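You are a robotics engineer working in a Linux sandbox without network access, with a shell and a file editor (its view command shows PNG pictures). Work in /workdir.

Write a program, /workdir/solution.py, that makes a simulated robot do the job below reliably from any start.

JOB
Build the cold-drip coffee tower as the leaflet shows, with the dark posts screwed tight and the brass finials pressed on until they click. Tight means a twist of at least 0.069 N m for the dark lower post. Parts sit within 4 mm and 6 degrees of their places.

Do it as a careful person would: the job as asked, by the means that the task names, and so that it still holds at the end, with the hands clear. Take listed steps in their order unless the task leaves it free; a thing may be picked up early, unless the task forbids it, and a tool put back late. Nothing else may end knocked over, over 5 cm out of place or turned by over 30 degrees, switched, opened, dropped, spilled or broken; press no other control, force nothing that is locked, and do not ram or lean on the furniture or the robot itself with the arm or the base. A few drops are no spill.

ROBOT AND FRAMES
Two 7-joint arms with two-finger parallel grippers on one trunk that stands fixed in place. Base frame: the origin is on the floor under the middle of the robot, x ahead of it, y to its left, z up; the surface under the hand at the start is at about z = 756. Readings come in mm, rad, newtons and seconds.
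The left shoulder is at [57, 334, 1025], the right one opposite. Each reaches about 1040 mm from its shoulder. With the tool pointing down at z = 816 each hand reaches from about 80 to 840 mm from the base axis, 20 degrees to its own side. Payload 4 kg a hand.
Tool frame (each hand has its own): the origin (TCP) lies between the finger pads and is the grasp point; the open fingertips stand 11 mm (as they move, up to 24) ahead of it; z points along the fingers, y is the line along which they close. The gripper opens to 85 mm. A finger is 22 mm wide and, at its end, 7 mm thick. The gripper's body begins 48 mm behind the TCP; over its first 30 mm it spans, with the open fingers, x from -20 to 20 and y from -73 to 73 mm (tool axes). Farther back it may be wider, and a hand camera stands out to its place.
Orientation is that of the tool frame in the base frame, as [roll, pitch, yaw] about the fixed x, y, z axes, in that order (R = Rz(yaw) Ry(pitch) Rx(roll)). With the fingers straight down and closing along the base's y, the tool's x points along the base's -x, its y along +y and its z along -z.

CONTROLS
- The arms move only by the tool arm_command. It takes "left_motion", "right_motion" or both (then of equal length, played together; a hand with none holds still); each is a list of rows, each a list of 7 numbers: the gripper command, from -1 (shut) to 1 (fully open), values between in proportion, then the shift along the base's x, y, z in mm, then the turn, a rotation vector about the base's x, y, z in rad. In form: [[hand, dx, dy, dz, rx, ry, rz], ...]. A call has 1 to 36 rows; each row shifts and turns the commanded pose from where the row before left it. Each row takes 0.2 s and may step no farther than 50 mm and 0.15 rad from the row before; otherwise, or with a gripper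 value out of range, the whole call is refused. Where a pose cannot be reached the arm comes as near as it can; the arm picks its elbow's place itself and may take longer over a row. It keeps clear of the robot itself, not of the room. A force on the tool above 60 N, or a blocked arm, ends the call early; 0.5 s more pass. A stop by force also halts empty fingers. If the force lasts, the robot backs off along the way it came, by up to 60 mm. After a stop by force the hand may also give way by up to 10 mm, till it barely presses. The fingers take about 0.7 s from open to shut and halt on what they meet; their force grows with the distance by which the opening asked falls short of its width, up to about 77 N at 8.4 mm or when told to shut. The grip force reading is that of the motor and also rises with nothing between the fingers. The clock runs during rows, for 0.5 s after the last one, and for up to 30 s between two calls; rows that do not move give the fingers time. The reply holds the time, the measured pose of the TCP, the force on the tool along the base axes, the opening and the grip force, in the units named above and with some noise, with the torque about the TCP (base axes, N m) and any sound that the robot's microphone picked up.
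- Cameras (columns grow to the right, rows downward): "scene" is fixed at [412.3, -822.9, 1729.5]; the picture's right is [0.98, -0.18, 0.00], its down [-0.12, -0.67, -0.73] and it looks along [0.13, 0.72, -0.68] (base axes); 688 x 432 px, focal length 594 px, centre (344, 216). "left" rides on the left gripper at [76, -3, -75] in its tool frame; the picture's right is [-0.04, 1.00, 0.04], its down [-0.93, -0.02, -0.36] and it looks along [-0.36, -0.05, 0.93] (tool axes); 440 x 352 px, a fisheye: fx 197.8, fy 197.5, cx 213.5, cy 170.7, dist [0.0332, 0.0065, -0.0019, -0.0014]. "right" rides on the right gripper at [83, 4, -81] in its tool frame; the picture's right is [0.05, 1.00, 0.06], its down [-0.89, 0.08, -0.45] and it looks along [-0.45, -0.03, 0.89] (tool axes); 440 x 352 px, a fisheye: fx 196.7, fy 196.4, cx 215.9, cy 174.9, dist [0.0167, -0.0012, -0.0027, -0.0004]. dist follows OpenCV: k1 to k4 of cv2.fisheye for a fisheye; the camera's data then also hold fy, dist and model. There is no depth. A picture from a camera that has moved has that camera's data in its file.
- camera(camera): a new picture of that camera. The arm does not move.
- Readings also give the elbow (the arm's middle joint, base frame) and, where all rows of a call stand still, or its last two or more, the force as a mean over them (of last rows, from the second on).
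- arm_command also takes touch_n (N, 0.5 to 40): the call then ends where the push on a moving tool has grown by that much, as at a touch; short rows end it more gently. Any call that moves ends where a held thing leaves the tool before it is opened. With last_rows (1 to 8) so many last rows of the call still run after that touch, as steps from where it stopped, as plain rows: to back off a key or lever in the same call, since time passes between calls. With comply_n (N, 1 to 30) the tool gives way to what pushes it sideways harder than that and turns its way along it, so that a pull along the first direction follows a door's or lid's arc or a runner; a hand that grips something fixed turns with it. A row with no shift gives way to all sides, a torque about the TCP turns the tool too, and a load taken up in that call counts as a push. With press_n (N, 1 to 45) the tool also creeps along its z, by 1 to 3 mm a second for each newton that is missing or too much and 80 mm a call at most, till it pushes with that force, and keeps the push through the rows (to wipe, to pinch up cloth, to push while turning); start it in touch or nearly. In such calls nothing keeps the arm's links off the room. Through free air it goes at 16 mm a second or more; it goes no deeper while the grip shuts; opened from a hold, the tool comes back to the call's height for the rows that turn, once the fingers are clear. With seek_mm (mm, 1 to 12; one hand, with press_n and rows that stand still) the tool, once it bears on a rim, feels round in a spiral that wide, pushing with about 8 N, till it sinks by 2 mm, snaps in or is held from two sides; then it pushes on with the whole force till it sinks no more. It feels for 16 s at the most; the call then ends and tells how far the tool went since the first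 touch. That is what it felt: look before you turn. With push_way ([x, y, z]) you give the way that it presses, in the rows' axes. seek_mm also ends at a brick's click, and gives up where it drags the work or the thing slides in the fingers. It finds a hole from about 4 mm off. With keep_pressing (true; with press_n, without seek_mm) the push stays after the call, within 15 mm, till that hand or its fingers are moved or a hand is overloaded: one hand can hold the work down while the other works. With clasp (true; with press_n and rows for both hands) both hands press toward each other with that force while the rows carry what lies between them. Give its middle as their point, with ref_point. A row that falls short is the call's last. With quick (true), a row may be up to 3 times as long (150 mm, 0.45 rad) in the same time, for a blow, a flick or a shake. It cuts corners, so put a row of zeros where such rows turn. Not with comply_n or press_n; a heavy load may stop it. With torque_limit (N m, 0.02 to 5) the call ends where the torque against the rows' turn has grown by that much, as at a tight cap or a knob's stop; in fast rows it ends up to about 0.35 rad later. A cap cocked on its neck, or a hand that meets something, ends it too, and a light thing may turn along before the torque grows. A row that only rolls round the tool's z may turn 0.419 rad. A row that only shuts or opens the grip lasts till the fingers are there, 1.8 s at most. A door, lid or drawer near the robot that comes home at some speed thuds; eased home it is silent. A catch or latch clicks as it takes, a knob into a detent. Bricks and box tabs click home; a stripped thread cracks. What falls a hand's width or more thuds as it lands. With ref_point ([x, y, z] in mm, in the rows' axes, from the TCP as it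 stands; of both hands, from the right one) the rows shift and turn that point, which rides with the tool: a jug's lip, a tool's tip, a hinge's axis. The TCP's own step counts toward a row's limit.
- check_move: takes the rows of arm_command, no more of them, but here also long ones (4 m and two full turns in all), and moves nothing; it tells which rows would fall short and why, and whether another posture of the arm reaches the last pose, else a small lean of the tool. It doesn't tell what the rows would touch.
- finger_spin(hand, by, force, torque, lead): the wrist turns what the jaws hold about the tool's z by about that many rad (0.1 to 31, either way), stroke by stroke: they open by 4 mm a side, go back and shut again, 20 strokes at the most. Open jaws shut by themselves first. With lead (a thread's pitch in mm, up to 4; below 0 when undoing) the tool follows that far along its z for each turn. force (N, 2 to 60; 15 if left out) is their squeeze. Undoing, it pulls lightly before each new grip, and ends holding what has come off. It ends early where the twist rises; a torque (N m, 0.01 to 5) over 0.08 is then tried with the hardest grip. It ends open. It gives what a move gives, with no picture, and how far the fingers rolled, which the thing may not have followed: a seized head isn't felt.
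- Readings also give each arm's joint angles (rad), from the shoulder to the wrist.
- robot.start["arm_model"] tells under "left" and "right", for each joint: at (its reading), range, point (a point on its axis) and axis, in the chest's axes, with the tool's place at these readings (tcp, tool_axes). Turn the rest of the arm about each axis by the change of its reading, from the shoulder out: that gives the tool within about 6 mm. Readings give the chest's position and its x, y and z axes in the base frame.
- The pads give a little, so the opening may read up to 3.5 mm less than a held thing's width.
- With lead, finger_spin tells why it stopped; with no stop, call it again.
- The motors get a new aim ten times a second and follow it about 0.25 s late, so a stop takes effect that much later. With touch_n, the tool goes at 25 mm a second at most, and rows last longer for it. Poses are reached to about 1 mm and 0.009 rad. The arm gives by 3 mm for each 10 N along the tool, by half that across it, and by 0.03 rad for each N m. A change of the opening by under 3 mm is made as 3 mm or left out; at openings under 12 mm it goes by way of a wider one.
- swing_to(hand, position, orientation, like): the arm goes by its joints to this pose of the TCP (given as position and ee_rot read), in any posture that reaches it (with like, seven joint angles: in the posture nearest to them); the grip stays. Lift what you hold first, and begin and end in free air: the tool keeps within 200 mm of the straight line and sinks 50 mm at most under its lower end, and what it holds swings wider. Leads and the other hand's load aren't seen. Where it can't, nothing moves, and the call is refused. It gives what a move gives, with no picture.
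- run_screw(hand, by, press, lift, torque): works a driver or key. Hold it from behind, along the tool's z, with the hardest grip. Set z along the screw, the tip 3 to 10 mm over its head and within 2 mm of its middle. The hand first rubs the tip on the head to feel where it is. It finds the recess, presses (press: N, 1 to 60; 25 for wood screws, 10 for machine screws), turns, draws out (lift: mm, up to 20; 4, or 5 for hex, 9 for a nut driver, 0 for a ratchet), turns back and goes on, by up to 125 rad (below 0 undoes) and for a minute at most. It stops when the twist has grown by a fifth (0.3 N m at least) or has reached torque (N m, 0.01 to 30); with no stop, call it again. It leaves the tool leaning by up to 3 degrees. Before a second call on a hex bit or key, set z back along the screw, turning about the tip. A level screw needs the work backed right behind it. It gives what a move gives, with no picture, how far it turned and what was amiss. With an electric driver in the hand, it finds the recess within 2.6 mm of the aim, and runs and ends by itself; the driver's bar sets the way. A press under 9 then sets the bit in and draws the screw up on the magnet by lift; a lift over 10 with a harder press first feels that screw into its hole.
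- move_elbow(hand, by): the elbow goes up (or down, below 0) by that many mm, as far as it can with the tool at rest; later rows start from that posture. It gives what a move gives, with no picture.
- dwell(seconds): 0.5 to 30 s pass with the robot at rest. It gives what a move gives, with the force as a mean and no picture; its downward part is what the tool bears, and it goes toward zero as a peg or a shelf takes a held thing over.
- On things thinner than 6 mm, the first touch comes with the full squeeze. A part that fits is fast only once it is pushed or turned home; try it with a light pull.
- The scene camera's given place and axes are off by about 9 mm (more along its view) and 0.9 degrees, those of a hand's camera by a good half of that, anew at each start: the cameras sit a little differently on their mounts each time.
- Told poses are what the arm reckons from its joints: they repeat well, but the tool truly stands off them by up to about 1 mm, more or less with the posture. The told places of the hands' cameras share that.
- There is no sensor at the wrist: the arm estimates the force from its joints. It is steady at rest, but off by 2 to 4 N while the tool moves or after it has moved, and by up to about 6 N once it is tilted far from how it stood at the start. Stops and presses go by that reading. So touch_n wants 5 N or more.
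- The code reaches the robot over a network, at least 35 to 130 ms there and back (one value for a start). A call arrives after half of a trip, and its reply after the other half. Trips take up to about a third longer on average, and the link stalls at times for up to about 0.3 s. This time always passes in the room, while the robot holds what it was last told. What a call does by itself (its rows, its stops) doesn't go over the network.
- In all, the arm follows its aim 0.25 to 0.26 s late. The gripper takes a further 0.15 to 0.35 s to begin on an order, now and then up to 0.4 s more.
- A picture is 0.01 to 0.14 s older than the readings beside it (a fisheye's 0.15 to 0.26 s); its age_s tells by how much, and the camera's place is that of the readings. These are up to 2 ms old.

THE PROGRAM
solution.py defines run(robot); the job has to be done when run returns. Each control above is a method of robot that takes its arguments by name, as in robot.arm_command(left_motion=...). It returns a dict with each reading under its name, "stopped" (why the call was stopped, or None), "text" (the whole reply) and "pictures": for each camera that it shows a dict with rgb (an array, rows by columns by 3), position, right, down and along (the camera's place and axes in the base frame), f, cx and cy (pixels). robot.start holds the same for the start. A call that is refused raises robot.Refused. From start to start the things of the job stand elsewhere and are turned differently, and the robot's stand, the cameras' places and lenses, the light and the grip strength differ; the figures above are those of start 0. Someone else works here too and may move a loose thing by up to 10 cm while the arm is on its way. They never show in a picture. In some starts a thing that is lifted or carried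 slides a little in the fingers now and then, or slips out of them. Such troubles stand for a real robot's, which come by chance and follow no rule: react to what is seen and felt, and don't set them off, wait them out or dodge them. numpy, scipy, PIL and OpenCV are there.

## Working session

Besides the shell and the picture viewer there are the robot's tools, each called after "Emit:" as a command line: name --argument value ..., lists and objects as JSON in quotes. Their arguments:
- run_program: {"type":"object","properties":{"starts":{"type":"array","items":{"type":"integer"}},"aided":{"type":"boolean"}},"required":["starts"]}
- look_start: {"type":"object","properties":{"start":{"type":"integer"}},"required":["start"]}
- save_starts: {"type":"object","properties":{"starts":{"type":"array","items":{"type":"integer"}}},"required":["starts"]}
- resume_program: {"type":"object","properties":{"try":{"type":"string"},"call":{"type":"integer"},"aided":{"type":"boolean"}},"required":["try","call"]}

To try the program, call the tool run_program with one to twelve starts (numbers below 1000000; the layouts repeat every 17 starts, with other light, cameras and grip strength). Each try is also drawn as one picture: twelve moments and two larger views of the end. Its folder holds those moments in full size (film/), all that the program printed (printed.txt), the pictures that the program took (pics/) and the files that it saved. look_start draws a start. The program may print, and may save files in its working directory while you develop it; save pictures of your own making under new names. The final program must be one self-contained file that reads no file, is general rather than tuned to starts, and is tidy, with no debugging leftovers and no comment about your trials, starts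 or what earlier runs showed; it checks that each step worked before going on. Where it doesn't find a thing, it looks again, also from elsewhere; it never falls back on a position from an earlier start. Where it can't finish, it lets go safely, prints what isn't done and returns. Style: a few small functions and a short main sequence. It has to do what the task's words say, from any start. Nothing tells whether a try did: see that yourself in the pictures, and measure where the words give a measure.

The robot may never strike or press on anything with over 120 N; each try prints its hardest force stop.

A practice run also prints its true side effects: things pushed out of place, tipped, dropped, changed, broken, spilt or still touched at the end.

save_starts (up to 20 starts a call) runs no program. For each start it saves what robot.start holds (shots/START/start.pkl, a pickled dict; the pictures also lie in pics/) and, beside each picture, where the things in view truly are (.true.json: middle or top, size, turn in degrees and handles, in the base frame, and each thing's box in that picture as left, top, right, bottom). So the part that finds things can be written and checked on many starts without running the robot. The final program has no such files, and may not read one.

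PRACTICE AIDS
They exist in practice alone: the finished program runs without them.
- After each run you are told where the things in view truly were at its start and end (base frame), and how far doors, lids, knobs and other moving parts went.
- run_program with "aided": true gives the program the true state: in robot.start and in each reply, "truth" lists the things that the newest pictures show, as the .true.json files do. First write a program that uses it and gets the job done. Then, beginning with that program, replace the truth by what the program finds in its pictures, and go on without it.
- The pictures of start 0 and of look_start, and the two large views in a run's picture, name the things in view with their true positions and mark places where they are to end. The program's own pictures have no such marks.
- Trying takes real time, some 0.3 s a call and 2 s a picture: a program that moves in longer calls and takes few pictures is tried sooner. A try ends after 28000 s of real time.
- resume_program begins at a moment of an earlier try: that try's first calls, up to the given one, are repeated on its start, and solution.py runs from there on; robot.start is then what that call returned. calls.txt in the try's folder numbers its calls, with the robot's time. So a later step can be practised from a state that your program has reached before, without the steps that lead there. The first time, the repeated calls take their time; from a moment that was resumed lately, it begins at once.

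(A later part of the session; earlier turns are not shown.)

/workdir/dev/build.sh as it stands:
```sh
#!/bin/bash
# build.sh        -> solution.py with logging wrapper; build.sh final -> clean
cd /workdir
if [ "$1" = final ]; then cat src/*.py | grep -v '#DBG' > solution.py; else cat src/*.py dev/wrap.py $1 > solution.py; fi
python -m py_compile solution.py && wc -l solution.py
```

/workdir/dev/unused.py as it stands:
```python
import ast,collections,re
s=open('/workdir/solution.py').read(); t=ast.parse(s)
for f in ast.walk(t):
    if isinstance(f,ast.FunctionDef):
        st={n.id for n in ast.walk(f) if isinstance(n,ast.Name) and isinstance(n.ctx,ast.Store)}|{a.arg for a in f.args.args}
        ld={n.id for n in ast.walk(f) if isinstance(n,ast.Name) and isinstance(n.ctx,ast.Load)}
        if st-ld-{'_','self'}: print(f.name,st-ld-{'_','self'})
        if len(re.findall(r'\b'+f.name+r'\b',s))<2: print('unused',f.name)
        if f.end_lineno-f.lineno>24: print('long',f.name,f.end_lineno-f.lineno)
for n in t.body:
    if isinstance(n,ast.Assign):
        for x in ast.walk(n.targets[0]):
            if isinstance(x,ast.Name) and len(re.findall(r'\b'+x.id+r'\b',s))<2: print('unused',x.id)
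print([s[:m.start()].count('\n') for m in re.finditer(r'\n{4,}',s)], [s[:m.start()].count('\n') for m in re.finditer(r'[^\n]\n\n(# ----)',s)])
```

```bash
cd /workdir && cp -r src old/src_022b 2>/dev/null; dev/build.sh final; python dev/unused.py; awk 'length>120' solution.py; wc solution.py; cat solution.py | head -500
```

```text
1575 solution.py
long edges 30
unused run
long survey 25
[254] []
 1575  9889 77333 solution.py
"""Builds the cold-drip coffee tower.

Every part is a solid of revolution. Parts are found by fitting their outlines to pictures from the
hand cameras, which are first calibrated against each other's views. Lengths are in mm, angles in rad.
"""
import copy
import functools
import itertools
import re
from contextlib import suppress
from dataclasses import dataclass, replace

import cv2
import numpy as np
from scipy.linalg import block_diag
from scipy.optimize import least_squares
from scipy.spatial.transform import Rotation

X, Y, UP = np.eye(3)


def unit(v):
    return v / (np.linalg.norm(v, axis=-1, keepdims=True) + 1e-12)


def turn(rotvec):
    return Rotation.from_rotvec(rotvec).as_matrix()


def rotvec(R):
    return Rotation.from_matrix(R).as_rotvec()


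def swing(axis):
    """The shortest rotation vector that takes the vertical to `axis`."""
    side = np.cross(UP, axis) + 1e-9 * X
    return unit(side) * np.arctan2(np.linalg.norm(side, axis=-1), axis[..., 2])[..., None]


def heading(angle):
    return np.stack([np.cos(angle), np.sin(angle), np.zeros_like(angle)], -1)


def grid(*ranges):
    return np.stack(np.meshgrid(*ranges, indexing="ij"), -1).reshape(-1, len(ranges)).astype(float)


# ---------------------------------------------------------------- the parts

BRASS, DARK, PALE, GLASS, WHITE, BLACK = range(6)

# Sections from the foot up, at the kit's nominal size: bottom, top, bottom radius, top radius, material.
SECTIONS = {
    "base": [(4, 18.5, 84.2, 84.9, DARK), (18.5, 20.5, 84.9, 82.9, DARK)],
    "stud": [(1, 11.7, 2.8, 2.8, BRASS)],
    "peg": [(0, 10, 2.8, 2.8, PALE)],
    "dark post": [(0, 20.6, 8.1, 8.1, BRASS), (20.6, 106, 8.1, 8.1, DARK), (106, 142.5, 3.4, 3.4, BRASS)],
    "pale post": [(0, 108, 8.3, 8.3, PALE), (108, 126.3, 3.4, 3.4, BRASS)],
    "shelf": [(0, 9.2, 77.1, 77.4, DARK)],
    "carafe": [(0, 3.5, 30.5, 33.5, GLASS), (3.5, 45.5, 33.5, 33.6, GLASS), (45.5, 61.5, 33.6, 22, GLASS),
               (61.5, 77.2, 22, 22.2, GLASS)],
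    "funnel": [(0, 10.4, 17.5, 18, WHITE), (10.4, 24.8, 25.2, 25.6, WHITE)],
    "chamber": [(0, 3, 17.5, 20.2, GLASS), (3, 18, 20.2, 20.2, GLASS), (18, 70, 27, 27, GLASS),
                (70, 80, 27.6, 27.6, BRASS)],
    "filter": [(0, 5.3, 15, 16.2, WHITE), (5.3, 78, 1.9, 1.9, WHITE), (78, 91.3, 6, 6, BLACK)],
    "finial": [(0, 14.3, 9.5, 9.5, BRASS), (14.3, 19.5, 9.5, 7, BRASS), (19.5, 23.2, 7, 1, BRASS)],
    "globe": [(0, 3.5, 16.5, 19.5, GLASS), (3.5, 15, 19.5, 19.5, GLASS), (15, 24, 26.6, 34.3, GLASS),
              (24, 35, 34.3, 40.2, GLASS), (35, 52, 40.2, 40.5, GLASS), (52, 62, 40.5, 35.5, GLASS),
              (62, 73, 35.5, 25, GLASS), (73, 89.2, 25, 25.5, GLASS)],
    "lid": [(0, 7, 21, 21.5, DARK), (7, 12.3, 26.3, 26.2, DARK), (12.3, 27.5, 7.8, 7.8, BRASS)],
}
CORNERS = 62.2 * heading(np.arange(3) * 2 * np.pi / 3)

# Rings, rims and holes on a part's faces: x, y, z, radius, half the ring's thickness,
# and the sine of the least elevation from which it shows (below zero: from underneath).
MARKS = {
    "base": [(0, 0, 24.2, 37.3, -2.2, 0.2), (0, 0, 24.2, 37.3, 2.2, 0.2)],
    "shelf": [(0, 0, 7.4, 21.4, 0, 0.2)] + [(x, y, 8.5, 4.5, 0, 0.3) for x, y, _ in CORNERS],
    "funnel": [(0, 0, 24.8, 25.5, 0, 0.2), (0, 0, 4, 4.2, 0, 0.82)],
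    "finial": [(0, 0, 0, 4, 0, -0.35)],
}


@dataclass(eq=False)
class Part:
    kind: str
    foot: np.ndarray
    R: np.ndarray
    scale: float

    @property
    def axis(self):
        return self.R[:, 2]

    @property
    def sections(self):
        return np.array(SECTIONS[self.kind]) * ([self.scale] * 4 + [1])

    @property
    def height(self):
        return SECTIONS[self.kind][-1][1] * self.scale

    @property
    def radius(self):
        return self.sections[:, 2:4].max()

    @property
    def bulk(self):
        """Radius of a sphere about the middle that holds the part."""
        return np.hypot(self.radius, self.height / 2)

    @property
    def middle(self):
        return self.foot + self.axis * self.height / 2

    @property
    def lowest(self):
        s = self.sections
        return self.foot[2] + (s[:, :2] * self.axis[2] - s[:, 2:4] * np.hypot(*self.axis[:2])).min()

    @property
    def highest(self):
        s = self.sections
        return self.foot[2] + (s[:, :2] * self.axis[2] + s[:, 2:4] * np.hypot(*self.axis[:2])).max()

    @property
    def upright(self):
        return self.axis[2] > 0.998

    def surface(self):
        """Points spread over the part's sides."""
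        rings = [(z0 + t * (z1 - z0), r0 + t * (r1 - r0)) for z0, z1, r0, r1, _ in SECTIONS[self.kind]
                 for t in np.linspace(0, 1, 2 + int((z1 - z0) / 15))]
        points = [z * UP + r * heading(np.linspace(0, 2 * np.pi, 5 + int(r / 3))[1:]) for z, r in rings]
        return self.at(np.vstack(points))

    def at(self, point):
        """Where a point of the nominal part is."""
        return self.foot + np.asarray(point) * self.scale @ self.R.T

    def moved(self, shift, R=np.eye(3), about=np.zeros(3)):
        return replace(self, foot=about + shift + R @ (self.foot - about), R=R @ self.R)

    def spun(self, angle):
        return replace(self, R=self.R @ turn(angle * UP))

    def resting(self, R, level):
        """The part turned about its middle to the axes R, and put on a level."""
        turned = self.moved(0, R @ self.R.T, self.middle)
        return turned.moved((level - turned.lowest) * UP)

    def shift_to(self, other):
        """How far the part's surface moves at the most on going to another pose."""
        return np.linalg.norm(other.surface() - self.surface(), axis=1).max()

    def distance(self, points):
        """Distance of points from the part's outside; below zero within it."""
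        q = (points - self.foot) @ self.R
        rho, z = np.hypot(q[..., 0], q[..., 1])[..., None], q[..., 2:]
        z0, z1, r0, r1, _ = self.sections.T
        side = (rho - r0 - (r1 - r0) * np.clip((z - z0) / (z1 - z0), 0, 1)) * (z1 - z0) / np.hypot(z1 - z0, r1 - r0)
        end = np.maximum(z0 - z, z - z1)
        return (np.hypot(side.clip(0), end.clip(0)) + np.maximum(side, end).clip(None, 0)).min(-1)

    def material_seen(self, eye, points, before=False):
        """The material that the rays from `eye` through (or only up to) `points` meet first; -1 for none."""
        e, d = (eye - self.foot) @ self.R, unit(points - eye) @ self.R
        z0, z1, r0, r1, material = self.sections.T
        dx, dy, dz = d[..., :1], d[..., 1:2], d[..., 2:] + 1e-9
        slope, flat = (r1 - r0) / (z1 - z0), dx * dx + dy * dy + 1e-12
        nearest = -(e[0] * dx + e[1] * dy) / flat
        miss = np.hypot(e[0] + nearest * dx, e[1] + nearest * dy)
        deepest = nearest + slope * dz * miss / np.sqrt(flat * np.maximum(flat - (slope * dz) ** 2, 1e-12))
        t0, t1 = (z0 - e[2]) / dz, (z1 - e[2]) / dz
        end = np.linalg.norm(points - eye, axis=-1, keepdims=True) - 3 if before else np.inf
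        first, last = np.minimum(t0, t1).clip(0), np.maximum(t0, t1).clip(None, end)
        t = np.clip(deepest, first, last)
        hit = (np.hypot(e[0] + t * dx, e[1] + t * dy) < r0 + slope * (e[2] + t * dz - z0)) & (first < last)
        return np.where(hit.any(-1), material[np.where(hit, t0 + t1, np.inf).argmin(-1)], -1).astype(int)

    def outline(self, eye):
        """Points on the edges that show from `eye`, and the directions across these edges."""
        e = (eye - self.foot) @ self.R
        sections = self.sections
        curves = [circle(e, 0, 0, z, r) for z, r in np.unique(sections[:, [0, 2, 1, 3]].reshape(-1, 2), axis=0)]
        for z0, z1, r0, r1, _ in sections:
            cos = (r0 + (r1 - r0) * (e[2] - z0) / (z1 - z0)) / (np.hypot(e[0], e[1]) + 1e-9)
            for sign in (-1, 1) if abs(cos) < 1 else ():
                out = heading(np.arctan2(e[1], e[0]) + sign * np.arccos(cos))
                start, along = r0 * out + z0 * UP, (r1 - r0) * out + (z1 - z0) * UP
                across = np.cross(along, unit(start - e))
                n = 1 + int(np.linalg.norm(across) / 2.5)
                curves.append((start + np.outer(np.arange(0.5, n) / n, along), np.tile(unit(across), (n, 1))))
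        count = sum(len(points) for points, _ in curves)
        curves += [circle(e, *np.multiply(mark, self.scale))
                   for *mark, least in MARKS.get(self.kind, []) if unit(e - mark[:3])[2] / least > 1]
        points, across = (np.vstack(rows) @ self.R.T for rows in zip(*curves))
        points += self.foot
        one, other = self.material_seen(eye, np.array([points + 0.2 * across, points - 0.2 * across]))
        shows = (one != other) | (np.arange(len(points)) >= count)
        return points[shows], across[shows]


def circle(eye, x, y, z, radius, thickness=0):
    """Points on the edge of a level ring as seen from `eye`, and the directions across that edge."""
    angles = np.linspace(0, 2 * np.pi, int(8 * np.sqrt(radius)), endpoint=False)
    points = [x, y, z] + radius * heading(angles)
    across = unit(np.cross(heading(angles + np.pi / 2), points - eye))
    return points + thickness * across, across


def studs(base):
    return [Part("stud", base.at(corner + 21 * UP), base.R, base.scale) for corner in CORNERS]


class Box:
    """An obstacle that spans from `low` to `high` in the axes `R` at `origin`."""

    def __init__(self, origin, R, low, high):
        self.middle, self.R, self.half = origin + R @ np.add(low, high) / 2, R, np.subtract(high, low) / 2
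        self.bulk = np.linalg.norm(self.half)

    def distance(self, points):
        return np.linalg.norm((abs((points - self.middle) @ self.R) - self.half).clip(0), axis=-1)


# ---------------------------------------------------------------- the hand's shape

def fingertip(opening):
    """How far the fingertips stand ahead of the TCP."""
    return np.sqrt(57 ** 2 - (opening / 2 - 5.5) ** 2) - 32.5


def balls(start, end, half_width, radius):
    """A strip of spheres (x, y, z, radius) from one (y, z) to another in the tool frame."""
    steps = np.linspace(start, end, 1 + int(np.ceil(np.linalg.norm(np.subtract(end, start)) / (1.3 * radius))))
    xs = np.linspace(radius - half_width, half_width - radius, 1 + int(np.ceil(1.5 * (half_width / radius - 1))))
    return [(x, y, z, radius) for x in xs for y, z in steps]


def hand_spheres(opening, lens):
    """Spheres that fill the gripper, its camera at `lens` and the wrist, in the tool frame."""
    y, tip = opening / 2, fingertip(opening)
    knuckle = (min(62, 53 + opening / 5), -66 - opening / 4.5)
    finger = np.array(balls((y + 3.5, tip - 3), (y + 3.5, tip - 8), 11.5, 3.5)
                      + balls((y + 7, tip - 13), (y + 7, tip - 36), 11.5, 7)
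                      + balls((y + 7, tip - 45), (y + 24, tip - 51), 14, 7)
                      + balls((y + 24, tip - 51), knuckle, 14, 8)
                      + balls((y + 7, tip - 47), (13, -75), 20, 7)
                      + balls((0, -64), (26, -78), 21, 16))
    rest = ([(0, 0, z, 42) for z in range(-135, -310, -34)]
            + [(-45, y, z, 16) for y in (-7, 7) for z in (-95, -112)]
            + [(62, y, -161, 23) for y in (-28, 0, 28)]
            + [(lens[0] + 7, lens[1], lens[2] - 17, 26)])
    return np.vstack([finger, finger * [1, -1, 1, 1], rest])



# ---------------------------------------------------------------- pictures

class View:
    """A picture from a hand camera. `error` is that camera's mounting error: a shift and a turn in its own axes."""

    def __init__(self, picture, tool, opening, error):
        self.picture, self.tool, self.opening = picture, tool, opening
        told = np.array([picture["right"], picture["down"], picture["along"]]).T
        self.told = np.array(picture["position"], float), Rotation.from_matrix(told).as_matrix()
        self.smooth = cv2.GaussianBlur(picture["rgb"].astype(np.float32), (0, 0), 0.6) + 12
        self.likeness = self.gilt = None
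        self.correct(error)

    def camera(self, error):
        eye, R = self.told
        return eye + R @ error[:3], R @ turn(error[3:])

    def correct(self, error):
        self.error, (self.eye, self.R) = error, self.camera(error)
        self.open = np.zeros(self.smooth.shape[:2], np.float32)
        cv2.circle(self.open, (round(self.picture["cx"]), round(self.picture["cy"])), 213, 1, -1)
        spheres = hand_spheres(self.opening, np.zeros(3))
        spheres = spheres[spheres[:, 3] < 20]
        centres = self.tool[0] + spheres[:, :3] @ self.tool[1].T
        sizes = 260 * spheres[:, 3] / np.linalg.norm(centres - self.eye, axis=1) + 4
        for (u, v), size in zip(self.project(centres), sizes):
            cv2.circle(self.open, (round(u), round(v)), round(size), 0, -1)

    def classify(self, board):
        """Rates each pixel's likeness to each material; points on the board give the light's colour."""
        tone = np.log(self.smooth) @ OPPONENT
        seen = sample(tone, self.project(board[self.shows(board)]))
        seen = seen if len(seen) > 20 else tone[self.open > 0]
        tone -= np.median(seen[seen[:, 0] >= np.percentile(seen[:, 0], 40)], 0)
        self.gilt = np.tanh(2 * tone[..., 2:] + 3 * tone[..., :1].clip(0))  # shows brass evenly, glints and all
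        odds = []
        for mean, trend, spread in COLOURS:
            root = np.linalg.cholesky(np.outer(trend, trend) + np.diag(spread) ** 2)
            off = (((tone - mean) @ np.linalg.inv(root).T) ** 2).sum(-1)
            odds.append((1 + off / 8) ** -5.5 / np.linalg.det(root))
        self.likeness = np.dstack(np.sqrt(odds[:BLACK + 1] / np.max(odds, 0)) * self.open).astype(np.float32)

    def shows(self, points, others=()):
        """Which points lie in the picture, hidden neither by the hand nor by other parts."""
        visible = sample(self.open, self.project(points)) > 0.99
        for other in others if len(points) else ():
            sight = unit(points - self.eye)
            if np.linalg.norm(np.cross(sight, other.middle - self.eye), axis=1).min() < other.bulk:
                hidden = other.material_seen(self.eye, points, before=True)
                visible &= hidden < 0
        return visible

    def stretch(self, angle):
        return np.polyval([*self.picture["dist"][::-1], 1], angle * angle)

    def project(self, points):
        q, p = (points - self.eye) @ self.R, self.picture
        off = np.hypot(q[..., 0], q[..., 1]) + 1e-9
        angle = np.minimum(np.arctan2(off, q[..., 2]), 1.6)
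        return q[..., :2] * (angle * self.stretch(angle) / off)[..., None] * [p["f"], p["fy"]] + [p["cx"], p["cy"]]

    def rays(self, pixels):
        """Directions through pixels, in the camera's axes."""
        p = self.picture
        q = (pixels - [p["cx"], p["cy"]]) / [p["f"], p["fy"]]
        angle = off = np.linalg.norm(q, axis=-1, keepdims=True)
        for _ in range(8):
            angle = off / self.stretch(angle)
        return np.concatenate([unit(q) * np.sin(angle), np.cos(angle)], -1)


# Turns log RGB into lightness, redness and yellowness.
OPPONENT = np.array([[1 / 3, 1, 0.5], [1 / 3, -1, 0.5], [1 / 3, 0, -1]], np.float32)

# Mean, main trend and spread of each material's colour beside the board's; then board, table and all else.
COLOURS = [
    ((-0.48, 0.11, 0.48), (-0.24, 0.06, 0.20), (0.22, 0.05, 0.05)),
    ((-0.77, 0.10, -0.02), (-0.14, 0.04, 0.08), (0.18, 0.035, 0.04)),
    ((-0.38, 0.09, 0.16), (-0.25, 0.035, 0.08), (0.22, 0.025, 0.04)),
    ((0.05, -0.15, -0.22), (-0.05, 0.03, 0.05), (0.14, 0.025, 0.04)),
    ((0.10, -0.11, -0.27), (-0.15, 0.03, 0.06), (0.23, 0.02, 0.04)),
    ((-0.80, -0.08, -0.25), (-0.12, 0.04, 0.09), (0.25, 0.025, 0.05)),
    ((-0.05, 0.00, 0.01), (-0.10, 0.018, 0.035), (0.15, 0.016, 0.025)),
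    ((0.12, -0.01, -0.04), (-0.11, 0.03, 0.11), (0.18, 0.05, 0.05)),
    ((-0.30, 0.00, 0.00), (0.00, 0.00, 0.00), (1.00, 0.40, 0.60)),
]


def sample(image, pixels):
    flat = pixels.reshape(-1, 2).astype(np.float32)
    padded = np.pad(flat, ((0, 256 - len(flat) % 256), (0, 0))).reshape(-1, 256, 2)
    values = cv2.remap(image, padded, None, cv2.INTER_LINEAR).reshape(-1, *image.shape[2:])
    return values[:len(flat)].reshape(pixels.shape[:-1] + image.shape[2:])


def features(view):
    grey = cv2.cvtColor(view.picture["rgb"], cv2.COLOR_RGB2GRAY)
    sift = cv2.SIFT_create(contrastThreshold=0.01, enable_precise_upscale=True)
    keys, patterns = sift.detectAndCompute(grey, view.open.astype(np.uint8))
    return view.rays(np.array([k.pt for k in keys])), np.sqrt(patterns / patterns.sum(1, keepdims=True))


def mismatch(pair, error):
    """By how many pixels the matched rays of two views miss each other."""
    (eye_a, Ra), (eye_b, Rb) = pair[0].camera(error), pair[1].camera(error)
    a, b, baseline = pair[2] @ Ra.T, pair[3] @ Rb.T, unit(eye_b - eye_a)
    na, nb = np.cross(baseline, a), np.cross(baseline, b)
    return pair[0].picture["f"] * (na * b).sum(1) / np.sqrt((na * na + nb * nb).sum(1))


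def calibrate(views):
    """The mounting error with which the views of one camera agree best, and their matched rays."""
    error, pairs = np.zeros(6), []
    for (one, (rays_a, a)), (other, (rays_b, b)) in itertools.combinations([(v, features(v)) for v in views], 2):
        if np.linalg.norm(one.eye - other.eye) > 30:
            found = [m for m, second in cv2.BFMatcher().knnMatch(a, b, k=2) if m.distance < 0.82 * second.distance]
            a, b = rays_a[[m.queryIdx for m in found]], rays_b[[m.trainIdx for m in found]]
            likely = abs(mismatch((one, other, a, b), error)) < 15
            pairs.append((one, other, a[likely], b[likely]))
    for tolerance in (4, 1.2, 0.4):
        error = least_squares(lambda e: np.concatenate([mismatch(pair, e) for pair in pairs]), error,
                              loss="cauchy", f_scale=tolerance, x_scale=[1, 1, 1, 0.003, 0.003, 0.003]).x
    for view in views:
        view.correct(error)
    return error, pairs


def triangulate(pairs):
    """The points in which matched rays meet."""
    points = []
    for pair in pairs:
        one, other = pair[:2]
        a, b = pair[2] @ one.R.T, pair[3] @ other.R.T
        normal = np.cross(a, b)
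        parallax = np.linalg.norm(normal, axis=1) + 1e-9
        depth = (np.cross(other.eye - one.eye, b) * normal).sum(1) / parallax ** 2
        good = (abs(mismatch(pair, one.error)) < 0.7) & (parallax > 0.15) & (depth > 100)
        points.append(one.eye + depth[good, None] * a[good])
    return np.vstack(points)


# ---------------------------------------------------------------- fitting and finding

def edges(view, group, others, reach):
    """Looks for the picture's edges within `reach` pixels of a group's outline.

    Gives the outline points, their pixel shift for each mm, the edges' offsets and how surely each is an edge.
    """
    outlines = []
    for part in group:
        points, across = part.outline(view.eye)
        visible = view.shows(points, [other for other in (*group, *others) if other is not part])
        outlines.append((points[visible], across[visible]))
    points, across = map(np.vstack, zip(*outlines))
    pixels = view.project(points)
    slopes = view.project(points[:, None] + np.eye(3)) - pixels[:, None]
    along = unit(np.einsum("ni,nij->nj", np.cross(across, points - view.eye), slopes))
    normal = along[:, ::-1] * [1, -1]
    offsets = np.arange(-round(2 * reach) - 2, round(2 * reach) + 3) / 2
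    line = pixels[:, None] + offsets[:, None] * normal[:, None]
    lines = np.array([line - 0.8 * along[:, None], line + 0.8 * along[:, None]])
    if group[0].kind == "finial":
        (one, other), weight = sample(view.gilt, lines), 1.25
    else:
        one, other = sample(view.smooth, lines) @ OPPONENT
        weight = [1, 1.5, 1.3] / ((one + other)[..., :1].mean(1, keepdims=True) / 2 + 10)
    strength = np.linalg.norm(((one + other)[:, 2:] - (one + other)[:, :-2]) / 2 * weight, axis=-1)
    askew = np.linalg.norm((one - other)[:, 1:-1] / 1.6 * weight, axis=-1)
    before, here, after = strength[:, :-2], strength[:, 1:-1], strength[:, 2:]
    peaks = here * (here >= before) * (here >= after)
    best = np.arange(len(points)), (np.sqrt(peaks) * np.exp(-0.7 * (offsets[2:-2] / reach) ** 2)).argmax(1)
    fine = 0.25 * (before - after)[best] / ((before + after - 2 * here)[best] - 1e-9)
    sure = peaks[best] ** 2 / (peaks[best] ** 2 + 4 * askew[:, 1:-1][best] ** 2 + 0.035 ** 2)
    return points, np.einsum("nij,nj->ni", slopes, normal), offsets[2:-2][best[1]] + fine.clip(-0.3, 0.3), sure


# How far a fit may go: shifts along x, y and z, turns about them, and the change of size.
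FREE = (20, 20, 20, 0.5, 0.5, 0.5, 1e-6)
SLIDING = (20, 20, 0.05, 1e-5, 1e-5, 0.5, 1e-6)
SIZING = (20, 20, 20, 1e-5, 1e-5, 0.5, 0.05)
NUDGED = (2, 2, 0.05, 1e-5, 1e-5, 0.003, 1e-6)
HELD = (1, 1, 1, 0.01, 0.01, 0.01, 1e-6)
SLIPPING = (1, 1, 3, 0.03, 0.03, 0.1, 1e-6)
SEATED = (5, 5, 5, 0.1, 0.1, 1e-5, 1e-6)


def fit(group, views, others, freedom, reach=3, axes=np.eye(3), trust=0):
    """Moves a group of parts as one until its outline lies on the views' edges.

    Also gives the share of the outline that does, which tends to `trust` where little of it shows.
    """
    stiffness = block_diag(axes, axes, 1) / freedom
    total, prior = np.zeros(7), stiffness @ stiffness.T
    while True:
        centre, matrix, vector, supported, counted = group[0].middle, prior.copy(), -prior @ total, 0.3 * trust, 0.3
        for view in views:
            points, slope, offset, sure = edges(view, group, others, max(reach, 1.5))
            rows = np.c_[slope, np.cross(points - centre, slope), (slope * (points - centre)).sum(1)]
            weight = sure / (1 + (offset / (0.6 * max(reach, 1.5))) ** 2) ** 2 * 200 / (len(points) + 50)
            matrix += rows.T * weight @ rows
            vector += rows.T * weight @ offset
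            supported += (sure / (1 + (offset / 1.1) ** 4)).sum() / (len(points) + 30)
            counted += len(points) / (len(points) + 30)
        step = np.linalg.solve(matrix, vector) * 1.3
        total += step
        group = [part.moved(step[:3] + step[6] * (part.foot - centre), turn(step[3:6]), centre) for part in group]
        group = [replace(part, scale=part.scale * (1 + step[6])) for part in group]
        reach *= 0.9 if np.linalg.norm(step[:3]) > 0.7 else 0.75
        if reach < 1:
            return group, supported / counted


@functools.cache
def probes(kind):
    """Points in and round a nominal part, the material that each tests for, and what its presence counts."""
    found = []
    sections = SECTIONS[kind]
    sizes = [np.sqrt((z1 - z0 + r0) * r0) for z0, z1, r0, _, _ in sections]
    for (z0, z1, r0, r1, material), size in zip(sections, sizes):
        n = int(np.ceil(16 * size / sum(sizes)))
        beside = 1.1 * max(s[2] for s in sections if s[4] == material) + 7
        for t in np.arange(0.5, n) / n:
            out, height, r = heading(1.2 * len(found)), (z0 + t * (z1 - z0)) * UP, r0 + t * (r1 - r0)
            found += [(*(height + max(r - 5, 0) * out), material, 1), (*(height - beside * out), material, -0.6)]
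    found = np.array(found)
    return found[:, :3], found[:, 3].astype(int), found[:, 4] * 2 / len(found)


def likeness(views, points):
    """How much the points look like each material, as a mean over the views, near ones counting more."""
    total, weights = 0, 0.15
    for view in views:
        pixels, weight = view.project(points), 1 / (1 + (((points - view.eye) / 350) ** 2).sum(-1) ** 2)
        total = total + weight[..., None] * sample(view.likeness, pixels)
        weights = weights + weight * sample(view.open, pixels)
    return (total / weights[..., None]).astype(np.float32)


def nearest_views(views, point, count=7):
    showing = [view for view in views if view.shows(point + grid([-15, 15], [-15, 15], [0])).any()]
    return sorted(showing, key=lambda view: np.linalg.norm(view.eye - point))[:count]
```

```bash
cd /workdir && sed -n 500,1000p solution.py
```

```text
def with_best_turn(part, views):
    """A base or shelf turned so that its three corners lie on the studs or holes."""
    angles = np.radians(np.arange(0, 360, 2))
    height = 27 if part.kind == "base" else 8
    ring = [part.at(r * heading(angles) + height * UP) for r in (62, 51, 72)]
    if part.kind == "base":
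        signal = likeness(views, ring[0])[:, BRASS]
    else:
        signal = 0
        for view in views:
            on, inner, outer = (np.log(sample(view.smooth, view.project(r)).mean(-1) + 1) for r in ring)
            signal = signal + view.shows(ring[0]) * np.minimum(abs(on - inner), abs(on - outer)).clip(0, 0.4)
    signal = signal.reshape(3, -1).sum(0)
    return part.spun(angles[(signal + 0.7 * (np.roll(signal, 1) + np.roll(signal, -1))).argmax()])


class Space:
    """A box over the table, cut into cells whose colours are known from the views."""
    CELL = 4

    def __init__(self, views, low, high):
        self.views, self.low = views, np.array(low)
        xs, ys, zs = (np.arange(a, b, self.CELL) for a, b in zip(low, high))
        self.cells = np.array([likeness(views, grid(xs, ys, [z])).T.reshape(-1, len(xs), len(ys)) for z in zs])

    def matches(self, part):
        """The shifts over the table at which the part's colours agree best with the cells, and how well."""
        points, materials, counts = probes(part.kind)
        cells = np.round((part.at(points) - [*part.middle[:2], self.low[2]]) / self.CELL).astype(int)
        cells[:, 2] = cells[:, 2].clip(0, len(self.cells) - 1)
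        agreement = sum(np.float32(count) * np.roll(self.cells[k, material], (-i, -j), (0, 1))
                        for (i, j, k), material, count in zip(cells, materials, counts))
        i, j = np.nonzero((agreement > 0.1) & (agreement == cv2.dilate(agreement, np.ones((5, 5)))))
        return (self.low + self.CELL * np.c_[i, j, i] - part.middle) * [1, 1, 0], agreement[i, j]

    def guesses(self, kind, scale, levels, axes, known):
        """Likely poses of a part that rests on one of the levels with one of the axes, the best first."""
        found = []
        for level, R in itertools.product(levels, turn(swing(axes))):
            part = Part(kind, np.zeros(3), R, scale).resting(R, level)
            shifts, scores = self.matches(part)
            found.append((part.middle + shifts, np.tile(part.axis, (len(scores), 1)), scores))
        middles, axes, scores = map(np.concatenate, zip(*found))
        for other in known:
            scores[other.distance(middles) < 3] = 0
        while scores.any():
            k = scores.argmax()
            yield Part(kind, middles[k] - axes[k] * part.height / 2, turn(swing(axes[k])), scale)
            apart, askew = (np.linalg.norm(rows - rows[k], axis=1) for rows in (middles, axes))
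            scores[apart < 10 + part.radius] *= 0.93
            scores[apart + askew * part.bulk < 7 + 0.3 * part.radius] = 0


def refine(part, views, others, freedom):
    """Fits one part to the views that show it best, and rates the result by its edges and its colours."""
    views = nearest_views(views, part.middle)
    if not views:
        return part, 0
    (part,), support = fit([part], views, others, freedom, 3 + part.radius / 15)
    if part.kind in ("base", "shelf"):
        part = with_best_turn(part, views)
        (part, *_), support = fit([part] + (studs(part) if part.kind == "base" else []), views, others, freedom, 2.5)
    points, materials, counts = probes(part.kind)
    colour = likeness(views, part.at(points))[np.arange(len(points)), materials] @ counts
    return part, support * np.clip(colour / 0.3, 0, 1)


def kind_of_post(post, views, others):
    """Tells the posts apart by the dark one's brass ferrule and longer pin, which show in any light."""
    heights, radii = np.array([(7, 13, 137), (45, 75, 119)]), np.array([7, 7, 1])
    contrasts = [[0], [0], [0]]
    for view in nearest_views(views, post.middle):
        facing = unit((view.eye - post.foot) @ post.R * [1, 1, 0])
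        for found, pair, radius in zip(contrasts, heights.T, radii):
            points = post.at(np.outer(pair, UP) + radius * facing)
            if view.shows(points, others).all():
                found.append(np.subtract(*sample(view.gilt, view.project(points))[:, 0]))
    return "dark post" if np.dot([np.median(found) for found in contrasts], [1, 1, 2]) > 0 else "pale post"


def leaflet_box(points):
    """The leaflet and the room behind it, from points of which most lie on its face."""
    a, b, c = points[np.random.default_rng(0).integers(len(points), size=(3, 600))]
    near = abs(((points - a[:, None]) * unit(np.cross(b - a, c - a))[:, None]).sum(-1)) < 4
    near[np.linalg.norm(np.cross(b - a, c - a), axis=1) < 500] = False
    points = points[near[near.sum(1).argmax()]]
    middle = points.mean(0)
    normal = np.linalg.svd(points - middle, full_matrices=False)[2][2]
    normal *= np.sign(normal[2])
    along = unit(np.cross(UP, normal))
    R = np.array([along, np.cross(normal, along), normal]).T
    low, high = np.percentile((points - middle) @ R, [0.3, 99.7], axis=0) * [1, 1, 0]
    return Box(middle, R, low - [35, 150, 150], high + [35, 50, 0])


# ---------------------------------------------------------------- the arms

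SHOULDER, UPPER_ARM, FOREARM, HAND = np.array([60, 330, 1025]), 420.8, 314.4, 309
COMFORT = np.array([(-1.3, -0.4, -1, 0.35, -2, 0.25, -2.6), (1.25, 1.6, 1, 2.4, 2, 1.95, 2.6)])  # the joints' ranges
DOWN = np.diag([-1.0, 1, -1])


class Setback(Exception):
    """A step did not go as planned."""


def attitude(yaw, tilt):
    """The tool pointing down, turned about the vertical and tilted about the line along which it closes."""
    return turn(np.multiply.outer(yaw, UP)) @ DOWN @ turn(np.multiply.outer(tilt, Y))


def gap_between(pose, other):
    return np.linalg.norm(pose[0] - other[0]) + 100 * np.linalg.norm(pose[1] - other[1])


class Arm:
    """One arm. A pose is a pair: the TCP's position and the tool's rotation matrix; a path is a pair of arrays."""

    def __init__(self, robot, side):
        self.robot, self.side = robot, side
        self.mirror = np.array([1, 1 if side == "left" else -1, 1])
        scene = robot.start["pictures"]["scene"]
        rests = np.array([(340, 540, 1180), (215, 640, 1180)]) * self.mirror
        out_of_view = np.argmin(unit(rests + 100 * UP - scene["position"]) @ scene["along"])
        self.rest = rests[out_of_view], attitude(np.pi, 0)
        self.grip = self.opening = 85  # the width that is asked for now, and the one at which the fingers let go
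        self.camera_error, self.aim = np.zeros(6), None
        self.clicks = 0  # those heard so far, less the pops of fits that came apart
        self.load = self.image = None  # the part that is held, in the tool frame: as it lies and as it appears
        self.read(robot.start)
        self.lens = (robot.start["pictures"][side]["position"] - self.position) @ self.R

    @property
    def holds(self):
        return self.width > self.grip + 3

    def read(self, reply):
        """Takes the readings, and keeps the reckoned aim within the arm's accuracy of them."""
        self.position, self.angles = (np.array(reply[f"{self.side}_{key}"]) for key in ("position", "joint angles"))
        self.R = Rotation.from_euler("xyz", reply[f"{self.side}_ee_rot"]).as_matrix()
        self.width = reply[f"{self.side}_width"]
        heard = " ".join(re.findall("heard:(.*)", reply["text"]))
        self.clicks += len(re.findall("snap|click", heard)) - heard.count("pop")
        position, R = (self.position, self.R) if self.aim is None or reply["stopped"] else self.aim
        self.aim = (self.position + 0.8 * (position - self.position).clip(-0.5, 0.5),
                    turn(0.8 * rotvec(R @ self.R.T).clip(-0.0045, 0.0045)) @ self.R)

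    def call(self, control, **arguments):
        """Uses one of the robot's controls; gives why it was stopped, if it was."""
        try:
            reply = getattr(self.robot, control)(**arguments)
        except self.robot.Refused as refusal:
            self.aim = self.position, self.R
            raise Setback(f"{control} was refused: {refusal}") from refusal
        self.read(reply)
        return reply["stopped"] or ""

    def follow(self, poses, **options):
        """Goes through poses, one in each row, up to their end or to a stop."""
        for first in range(0, len(poses), 36):
            rows = []
            for position, R in poses[first:first + 36]:
                rows.append([self.grip / 42.5 - 1, *(position - self.aim[0]), *rotvec(R @ self.aim[1].T)])
                self.aim = position, R
            stopped = self.call("arm_command", **{f"{self.side}_motion": np.array(rows).tolist()}, **options)
            if stopped:
                break
        return stopped

    def move(self, position, step, **options):
        return self.follow(list(zip(*self.path(self.aim, (position, self.aim[1]), step))), **options)

    def reach(self, *poses):
        """Moves through free air from pose to pose, and makes sure of coming to rest at the last."""
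        rows = []
        for start, end in zip((self.aim, *poses), poses):
            if gap_between(start, end) > 0.3:
                rows += [*zip(*self.path(start, end)), end]
        stopped = rows and self.follow(rows + rows[-1:])
        if stopped or gap_between((self.position, self.R), poses[-1]) > 8:
            raise Setback(stopped or "the arm fell short")

    def push(self, rows, force, **options):
        return self.follow([self.aim] * rows, press_n=force, push_way=[0, 0, -1], **options)

    def set_grip(self, width):
        self.grip = np.clip(width, 0, 85)
        self.follow([self.aim])

    def look(self):
        picture = self.robot.camera(camera=self.side)["pictures"][self.side]
        return View(picture, (self.position, self.R), self.width, self.camera_error)

    def tour(self, origin, axes, poses):
        """Takes views from those of the poses that are in reach, and goes back to rest."""
        views = []
        for *place, yaw, tilt in poses:
            pose = origin + axes @ (place * self.mirror), attitude(*np.radians([yaw * self.mirror[1], tilt]))
            if self.slack(*self.path(self.aim, pose)).min() > 0:
                with suppress(Setback):
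                    self.reach(pose)
                    views.append(self.look())
        with suppress(Setback):
            self.reach(self.rest)
        self.untwist()
        return views

    def untwist(self):
        """Goes to rest by the joints, into the posture with the elbow up."""
        position, R = self.rest
        with suppress(Setback):
            self.call("swing_to", hand=self.side, position=position.tolist(), like=self.joints(position, R).tolist(),
                      orientation=Rotation.from_matrix(R).as_euler("xyz").tolist())

    def unwind(self):
        """Rolls the wrist to the middle of its range."""
        position, R = self.aim
        self.follow([(position, R @ turn(-roll * self.mirror[1] * UP)) for roll in np.linspace(0, self.angles[6], 25)])

    def ease(self):
        """Brings the elbow back up; an arm that has got contorted is raised and swung to rest."""
        with suppress(Setback):
            if abs(self.angles[2]) > 1.6:
                self.move(self.position + 150 * UP, 30)
                self.untwist()
            elif abs(self.angles[2]) > 0.5:
                self.call("move_elbow", hand=self.side, by=150)

    def leaning(self, point, lean, roll):
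        """The tool's rotation over a point, with the wrist leaning toward the shoulder."""
        away = unit((point - SHOULDER * self.mirror) * [1, 1, 0])
        return turn(lean * np.cross(away, UP)) @ attitude(np.arctan2(-away[1], -away[0]) + roll, 0)

    def joints(self, position, R):
        """The joint angles for a pose, with the elbow straight up."""
        x, y, z = np.moveaxis((position - HAND * R[..., 2]) * self.mirror - SHOULDER, -1, 0)
        cos = (x * x + y * y + z * z - UPPER_ARM ** 2 - FOREARM ** 2) / (2 * UPPER_ARM * FOREARM)
        pan, elbow = np.arctan2(y, x), np.arccos(np.clip(cos, -1, 1))
        lean = np.arctan2(np.hypot(x, y), z) - np.arctan2(FOREARM * np.sin(elbow), UPPER_ARM + FOREARM * np.cos(elbow))
        W = (turn(np.multiply.outer(-lean - elbow, Y)) @ turn(np.multiply.outer(-pan, UP))
             @ (R * np.outer(self.mirror, self.mirror)))
        return np.stack([-pan, lean, 0 * pan, elbow, np.arctan2(W[..., 1, 2], W[..., 0, 2]),
                         np.arccos(W[..., 2, 2].clip(-1, 1)), np.arctan2(-W[..., 2, 1], W[..., 2, 0])], -1)

    def forearm(self, positions, Rs):
        """For each pose, points along the forearm, wherever the elbow may swing to."""
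        wrist = (positions - HAND * Rs[..., 2])[:, None]
        back = SHOULDER * self.mirror - wrist
        span, side = np.linalg.norm(back, axis=-1, keepdims=True), unit(np.cross(UP, back))
        cos = ((FOREARM ** 2 + span ** 2 - UPPER_ARM ** 2) / (2 * FOREARM * span)).clip(-1, 1)
        swivel, length = grid(np.linspace(-1.1, 1.1, 5), np.linspace(0, FOREARM, 7)).T[..., None]
        out = np.cos(swivel) * np.cross(unit(back), side) + np.sin(swivel) * side
        return wrist + length * (cos * unit(back) + np.sqrt(1 - cos * cos) * out)

    def slack(self, position, R):
        """By how much the tightest joint stays within its comfortable range; below zero if it does not."""
        angles = self.joints(position, R)
        return np.minimum(angles - COMFORT[0], COMFORT[1] - angles).min(-1)

    def path(self, start, end, step=30):
        """The straight path between two poses, on which the wrist rolls the way that its range allows."""
        ends = []
        for position, R in (start, end):
            lean, angles = swing(-R[:, 2]), self.joints(position, R)
            yaw = rotvec(turn(-lean) @ R @ DOWN)[2]
            windings = np.round((self.mirror[1] * (np.pi - angles[0] - angles[6]) - yaw) / (2 * np.pi))
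            ends.append(np.r_[position, lean, UP * (yaw + 2 * np.pi * windings)])
        shift, lean, yaw = np.linalg.norm((ends[1] - ends[0]).reshape(3, 3), axis=1)
        steps = np.linspace(*ends, 2 + int(max(shift / step, (lean + yaw) / 0.145)))[1:]
        return steps[:, :3], turn(steps[:, 3:6]) @ turn(steps[:, 6:]) @ DOWN


# ---------------------------------------------------------------- the bench

# How many there are of each loose part, and how far from upright it can come to rest.
KIT = {"shelf": (2, 0.5), "globe": (1, 2.1), "carafe": (1, 2.1), "chamber": (1, 2.1), "dark post": (3, 2),
       "lid": (1, np.pi), "funnel": (1, np.pi), "pale post": (3, 2), "filter": (1, 2), "finial": (3, 1.9)}
# The corners of the kit's board, from the middle of the base.
BOARD = np.array([(-137, -379, -50), (175, 379, 0)])

# Poses of the left hand (x, y, z, yaw and tilt in degrees) for a first look at the table; the right one mirrors them.
OVERVIEW = [(540, 220, 1000, 260, -30), (500, 180, 1000, 180, -15), (620, 120, 1000, 170, 35),
            (560, 140, 1000, 90, 25), (520, 80, 1000, 90, -30), (500, 100, 1000, 20, -35)]
# Likewise for a look at the parts beside the base, in the base's axes.
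SIDE_VIEWS = [(-20, 270, 230, 50, -10), (0, 200, 230, 110, 0), (80, 250, 230, 180, 25), (20, 300, 240, 260, 0)]


def least_gap(centres, radii, obstacles, floor):
    """For each row of spheres, the least gap between them and the obstacles or the floor."""
    gaps = np.minimum(centres[..., 2] - floor, 100)
    for obstacle in obstacles:
        near = ((centres - obstacle.middle) ** 2).sum(-1) < (obstacle.bulk + radii + 30) ** 2
        if near.any():
            gaps[near] = np.minimum(gaps[near], obstacle.distance(centres[near]))
    return (gaps - radii).min(1)


def clearance(spheres, positions, Rs, obstacles, floor):
    """For each pose, the room round spheres in the tool frame."""
    return least_gap(positions[:, None] + spheres[:, :3] @ Rs.transpose(0, 2, 1), spheres[:, 3], obstacles, floor)


def elbow_room(arm, positions, Rs, obstacles):
    """For each pose, the room to spare round the forearm."""
    return least_gap(arm.forearm(positions, Rs), 55, obstacles, 0)


def across(one, other):
    """The level distance between two points."""
    return np.linalg.norm((one - other)[..., :2], axis=-1)


class Bench:
    """The two arms, and what is known of the things on the table."""

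    def __init__(self, robot):
        self.arms = [Arm(robot, side) for side in ("left", "right")]  # the one that worked last comes first
        self.home = None  # the base as it stood at first; the board goes by it
        self.table = None
        self.fixed = []  # the board first, then the leaflet and the pegs
        self.built, self.loose = [], []
        self.risers = []  # where the board is not flat
        self.grasps = []  # those tried for the present step
        self.inserted = False  # whether the present step's part is in the tower

    @property
    def parts(self):
        return self.built + self.loose

    @property
    def summit(self):
        """The point on the tower's axis that is level with its top."""
        return np.r_[self.built[0].foot[:2], max(part.highest for part in self.built)]

    @property
    def levels(self):
        """The heights on which a part may rest: table, board, the risers under the shelves, and the tower's floors."""
        floors = [part.highest for part in self.built if part.kind in ("base", "shelf")]
        return [self.table, self.home.foot[2], self.home.at(11.3 * UP)[2], *floors]

    @property
    def unlatched(self):
        """How many of the finials on the tower have not clicked, or have popped again."""
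        return sum(part.kind == "finial" for part in self.built) - sum(arm.clicks for arm in self.arms)

    def surroundings(self, place, *ignored):
        """The floor and the obstacles for a hand at a place; the board is an obstacle for what lies beside it."""
        if place.lowest < self.home.foot[2] - 2:
            return place.lowest, self.fixed + self.besides(*ignored)
        return self.home.foot[2], self.fixed[1:] + self.besides(*ignored)

    def besides(self, *parts):
        return [other for other in self.parts if other not in parts]

    def missing(self, kind):
        return KIT[kind][0] - sum(part.kind == kind for part in self.parts)

    def on_tower(self, part):
        return across(part.middle, self.summit) < self.home.radius

    def outward(self, part):
        return unit((part.middle - self.summit) * [1, 1, 0])

    def supposing(self, part, instead):
        """The bench as it would be with a loose part in another pose."""
        other = copy.copy(self)
        other.loose = [instead if loose is part else loose for loose in self.loose]
        return other

    # Moving about

    def nearer_arm(self, point):
        return min(self.arms, key=lambda arm: across(SHOULDER * arm.mirror, point))

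    def body(self, arm):
        hand = hand_spheres(max(arm.width, arm.grip), arm.lens)
        return np.vstack([hand, np.pad(arm.load.surface(), ((0, 0), (0, 1)))]) if arm.load else hand

    def hover(self, spheres, position, R, *ignored):
        """The lowest pose straight above a given one that is clear of the tower and of any part on the board."""
        positions = position + np.outer(np.arange(0, 400, 5), UP)
        gaps = clearance(spheres, positions, R[None], self.fixed + self.besides(*ignored), self.home.at(143 * UP)[2])
        return positions[np.argmax(np.minimum.accumulate(gaps[::-1])[::-1] > 18)], R

    def route(self, arm, position, R):
        """Poses that lead up, across and down to a pose, round what is in the way."""
        spheres, obstacles = self.body(arm), self.fixed + self.parts
        start, end = self.hover(spheres, *arm.aim), self.hover(spheres, position, R)
        straight, least = [start, *zip(*arm.path(start, end))], min(arm.slack(*start), arm.slack(*end), 0) - 0.1
        detours = sorted(grid(range(-320, 1, 80), [0], range(0, 251, 50)), key=np.linalg.norm)
        bends = [0.5], [0.2], [0.8], [0.25, 0.75], [0, 1], [0, 0.6], [0.4, 1]
        for detour, shares in itertools.product(detours, bends):
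            vias = [straight[round(share * (len(straight) - 1))] for share in shares if detour.any()]
            poses = [start, *[(place + detour, turned) for place, turned in vias], end]
            path = [np.concatenate(legs) for legs in zip(*map(arm.path, poses, poses[1:]))]
            if (arm.slack(*path).min() > least and elbow_room(arm, *path, obstacles).min() > 0
                    and clearance(spheres, *path, obstacles, 0).min() > 14):
                return [*poses, (position, R)]
        raise Setback("there is no free way for the arm")

    def travel(self, arm, position, R):
        """Takes a hand to a pose, with the other arm out of the way."""
        if arm is not self.arms[0]:
            self.travel(self.arms[0], *self.arms[0].rest)
            self.arms[0].untwist()
            self.arms.reverse()
        arm.reach(*self.route(arm, position, R))

    def rise(self, arm):
        """Takes a hand straight up from among the things, slowly at first."""
        top = self.hover(self.body(arm), *arm.aim)
        near = arm.aim[0] + min(top[0][2] - arm.aim[0][2], 25) * UP, arm.aim[1]
        stopped = arm.follow([*zip(*arm.path(arm.aim, near, 5)), *zip(*arm.path(near, top))])
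        if stopped and arm.load:
            raise Setback(stopped)
        if not arm.load:
            arm.ease()

    # Looking

    def look(self, arm):
        view = arm.look()
        view.classify(self.home.at(grid(*np.linspace(*BOARD, 30)[1:-1, :2].T, [0])))
        return view

    def look_round(self, point, arm):
        """Three views of a point, between which a hand above it rolls; the given arm takes them if it can."""
        for arm, lean in itertools.product([arm, *self.arms], (0, 0.15, 0.3, 0.45, 0.6)):
            Rs = arm.leaning(point, lean, np.linspace(-2, 2, 9))
            start = point - Rs[0, :, 2] * max(self.home.at(170 * UP)[2] - point[2], 45) / np.cos(lean)
            position = np.max([self.hover(self.body(arm), start, R)[0] for R in Rs], 0)
            if arm.slack(position, Rs).min() > 0.05 and elbow_room(arm, position, Rs, self.built).min() > 5:
                Rs, views = min(Rs[::4], Rs[::-4], key=lambda Rs: len(arm.path(arm.aim, (arm.aim[0], Rs[0]))[0])), []
                for R in Rs:
                    self.travel(arm, position, R)
                    views.append(self.look(arm))
                return views
        raise Setback("no hand can look there")

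    def survey(self):
        """Calibrates the cameras and finds the base, the table, the leaflet, the loose parts and the posts' pegs."""
        views = {arm: [] for arm in self.arms}
        for arm in self.arms:
            arm.move((arm.position + arm.rest[0]) / 2 * [1, 1, 0] + 1150 * UP, 30)
            arm.untwist()
        origin, R = np.zeros(3), np.eye(3)
        for poses in (OVERVIEW, SIDE_VIEWS):
            pairs = []
            for arm in self.arms:
                views[arm] += arm.tour(origin, R, poses)
                arm.camera_error, matched = calibrate(views[arm])
                pairs += matched
            every_view = sum(views.values(), [])
            self.home = find_base(every_view)
            origin, R = self.home.foot, self.home.R
        points = triangulate(pairs)
        u, v, z = ((points - origin) @ R).T
        self.table = origin[2] + np.median(z[(np.hypot(u, v) < 500) & (abs(z + 12) < 7)])
        self.fixed = [Box(origin, R, *BOARD * self.home.scale),
                      leaflet_box(points[(np.hypot(u, v) < 600) & (u > 150) & (abs(z - 185) < 165)])]
        self.built, self.loose = [self.home, *studs(self.home)], []
        self.search(every_view, origin + 40 * X, (340, 500))
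        self.hunt(origin)
        self.risers = [part.foot for part in self.loose if part.kind == "shelf"]
        self.fixed += [replace(part, kind="peg") for part in self.loose if "post" in part.kind and part.upright]

    def follow_tower(self, arm):
        """Looks where the tower stands now, as it slides and turns easily; gives the views."""
        views = self.look_round(self.summit, arm)
        finds, foot = [fit(self.built, views, self.loose, SLIDING, 5)], self.built[0].foot
        if rating(finds[0]) < 0.52:
            moves = list(grid([-9, 0, 9], [-9, 0, 9], [-0.12, 0, 0.12]))
            space = Space(views, foot - [220, 220, 10], foot + [220, 220, 40])
            for base in itertools.islice(space.guesses("base", self.home.scale, foot[2:], UP[None], self.loose), 2):
                moves += [(*(base.foot - foot)[:2], angle) for angle in np.arange(-1.05, 1, 0.15)]
            for x, y, angle in moves:
                guess = [part.moved(x * X + y * Y, turn(angle * UP), foot) for part in self.built]
                finds.append(fit(guess, views, self.loose, SLIDING, 5))
        built, support = max(finds, key=rating)
        if support < 0.3:
            raise Setback("the tower does not look as it should")
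        self.built = built
        return views

    def revisit(self, point, arm):
        """Looks from near at the loose parts round a point, and there for those that are missing."""
        low, high = BOARD * self.home.scale * 0.85
        above_board = self.home.foot + self.home.R @ np.clip((point - self.home.foot) @ self.home.R, low, high)
        views = self.look_round(np.r_[above_board[:2], point[2]], arm)
        for part in [part for part in self.loose if across(part.middle, point) < 130]:
            seen, score = self.settle(part, views)
            self.loose.remove(part)
            if score > 0.3:
                self.loose.append(seen)
        self.search(views, point, (170, 170))

    def hunt(self, point):
        """Goes over the table, from a point outward, as long as any part is missing."""
        places = self.home.at(grid([-60, 150], [-300, -140, 150, 330], [0]))
```

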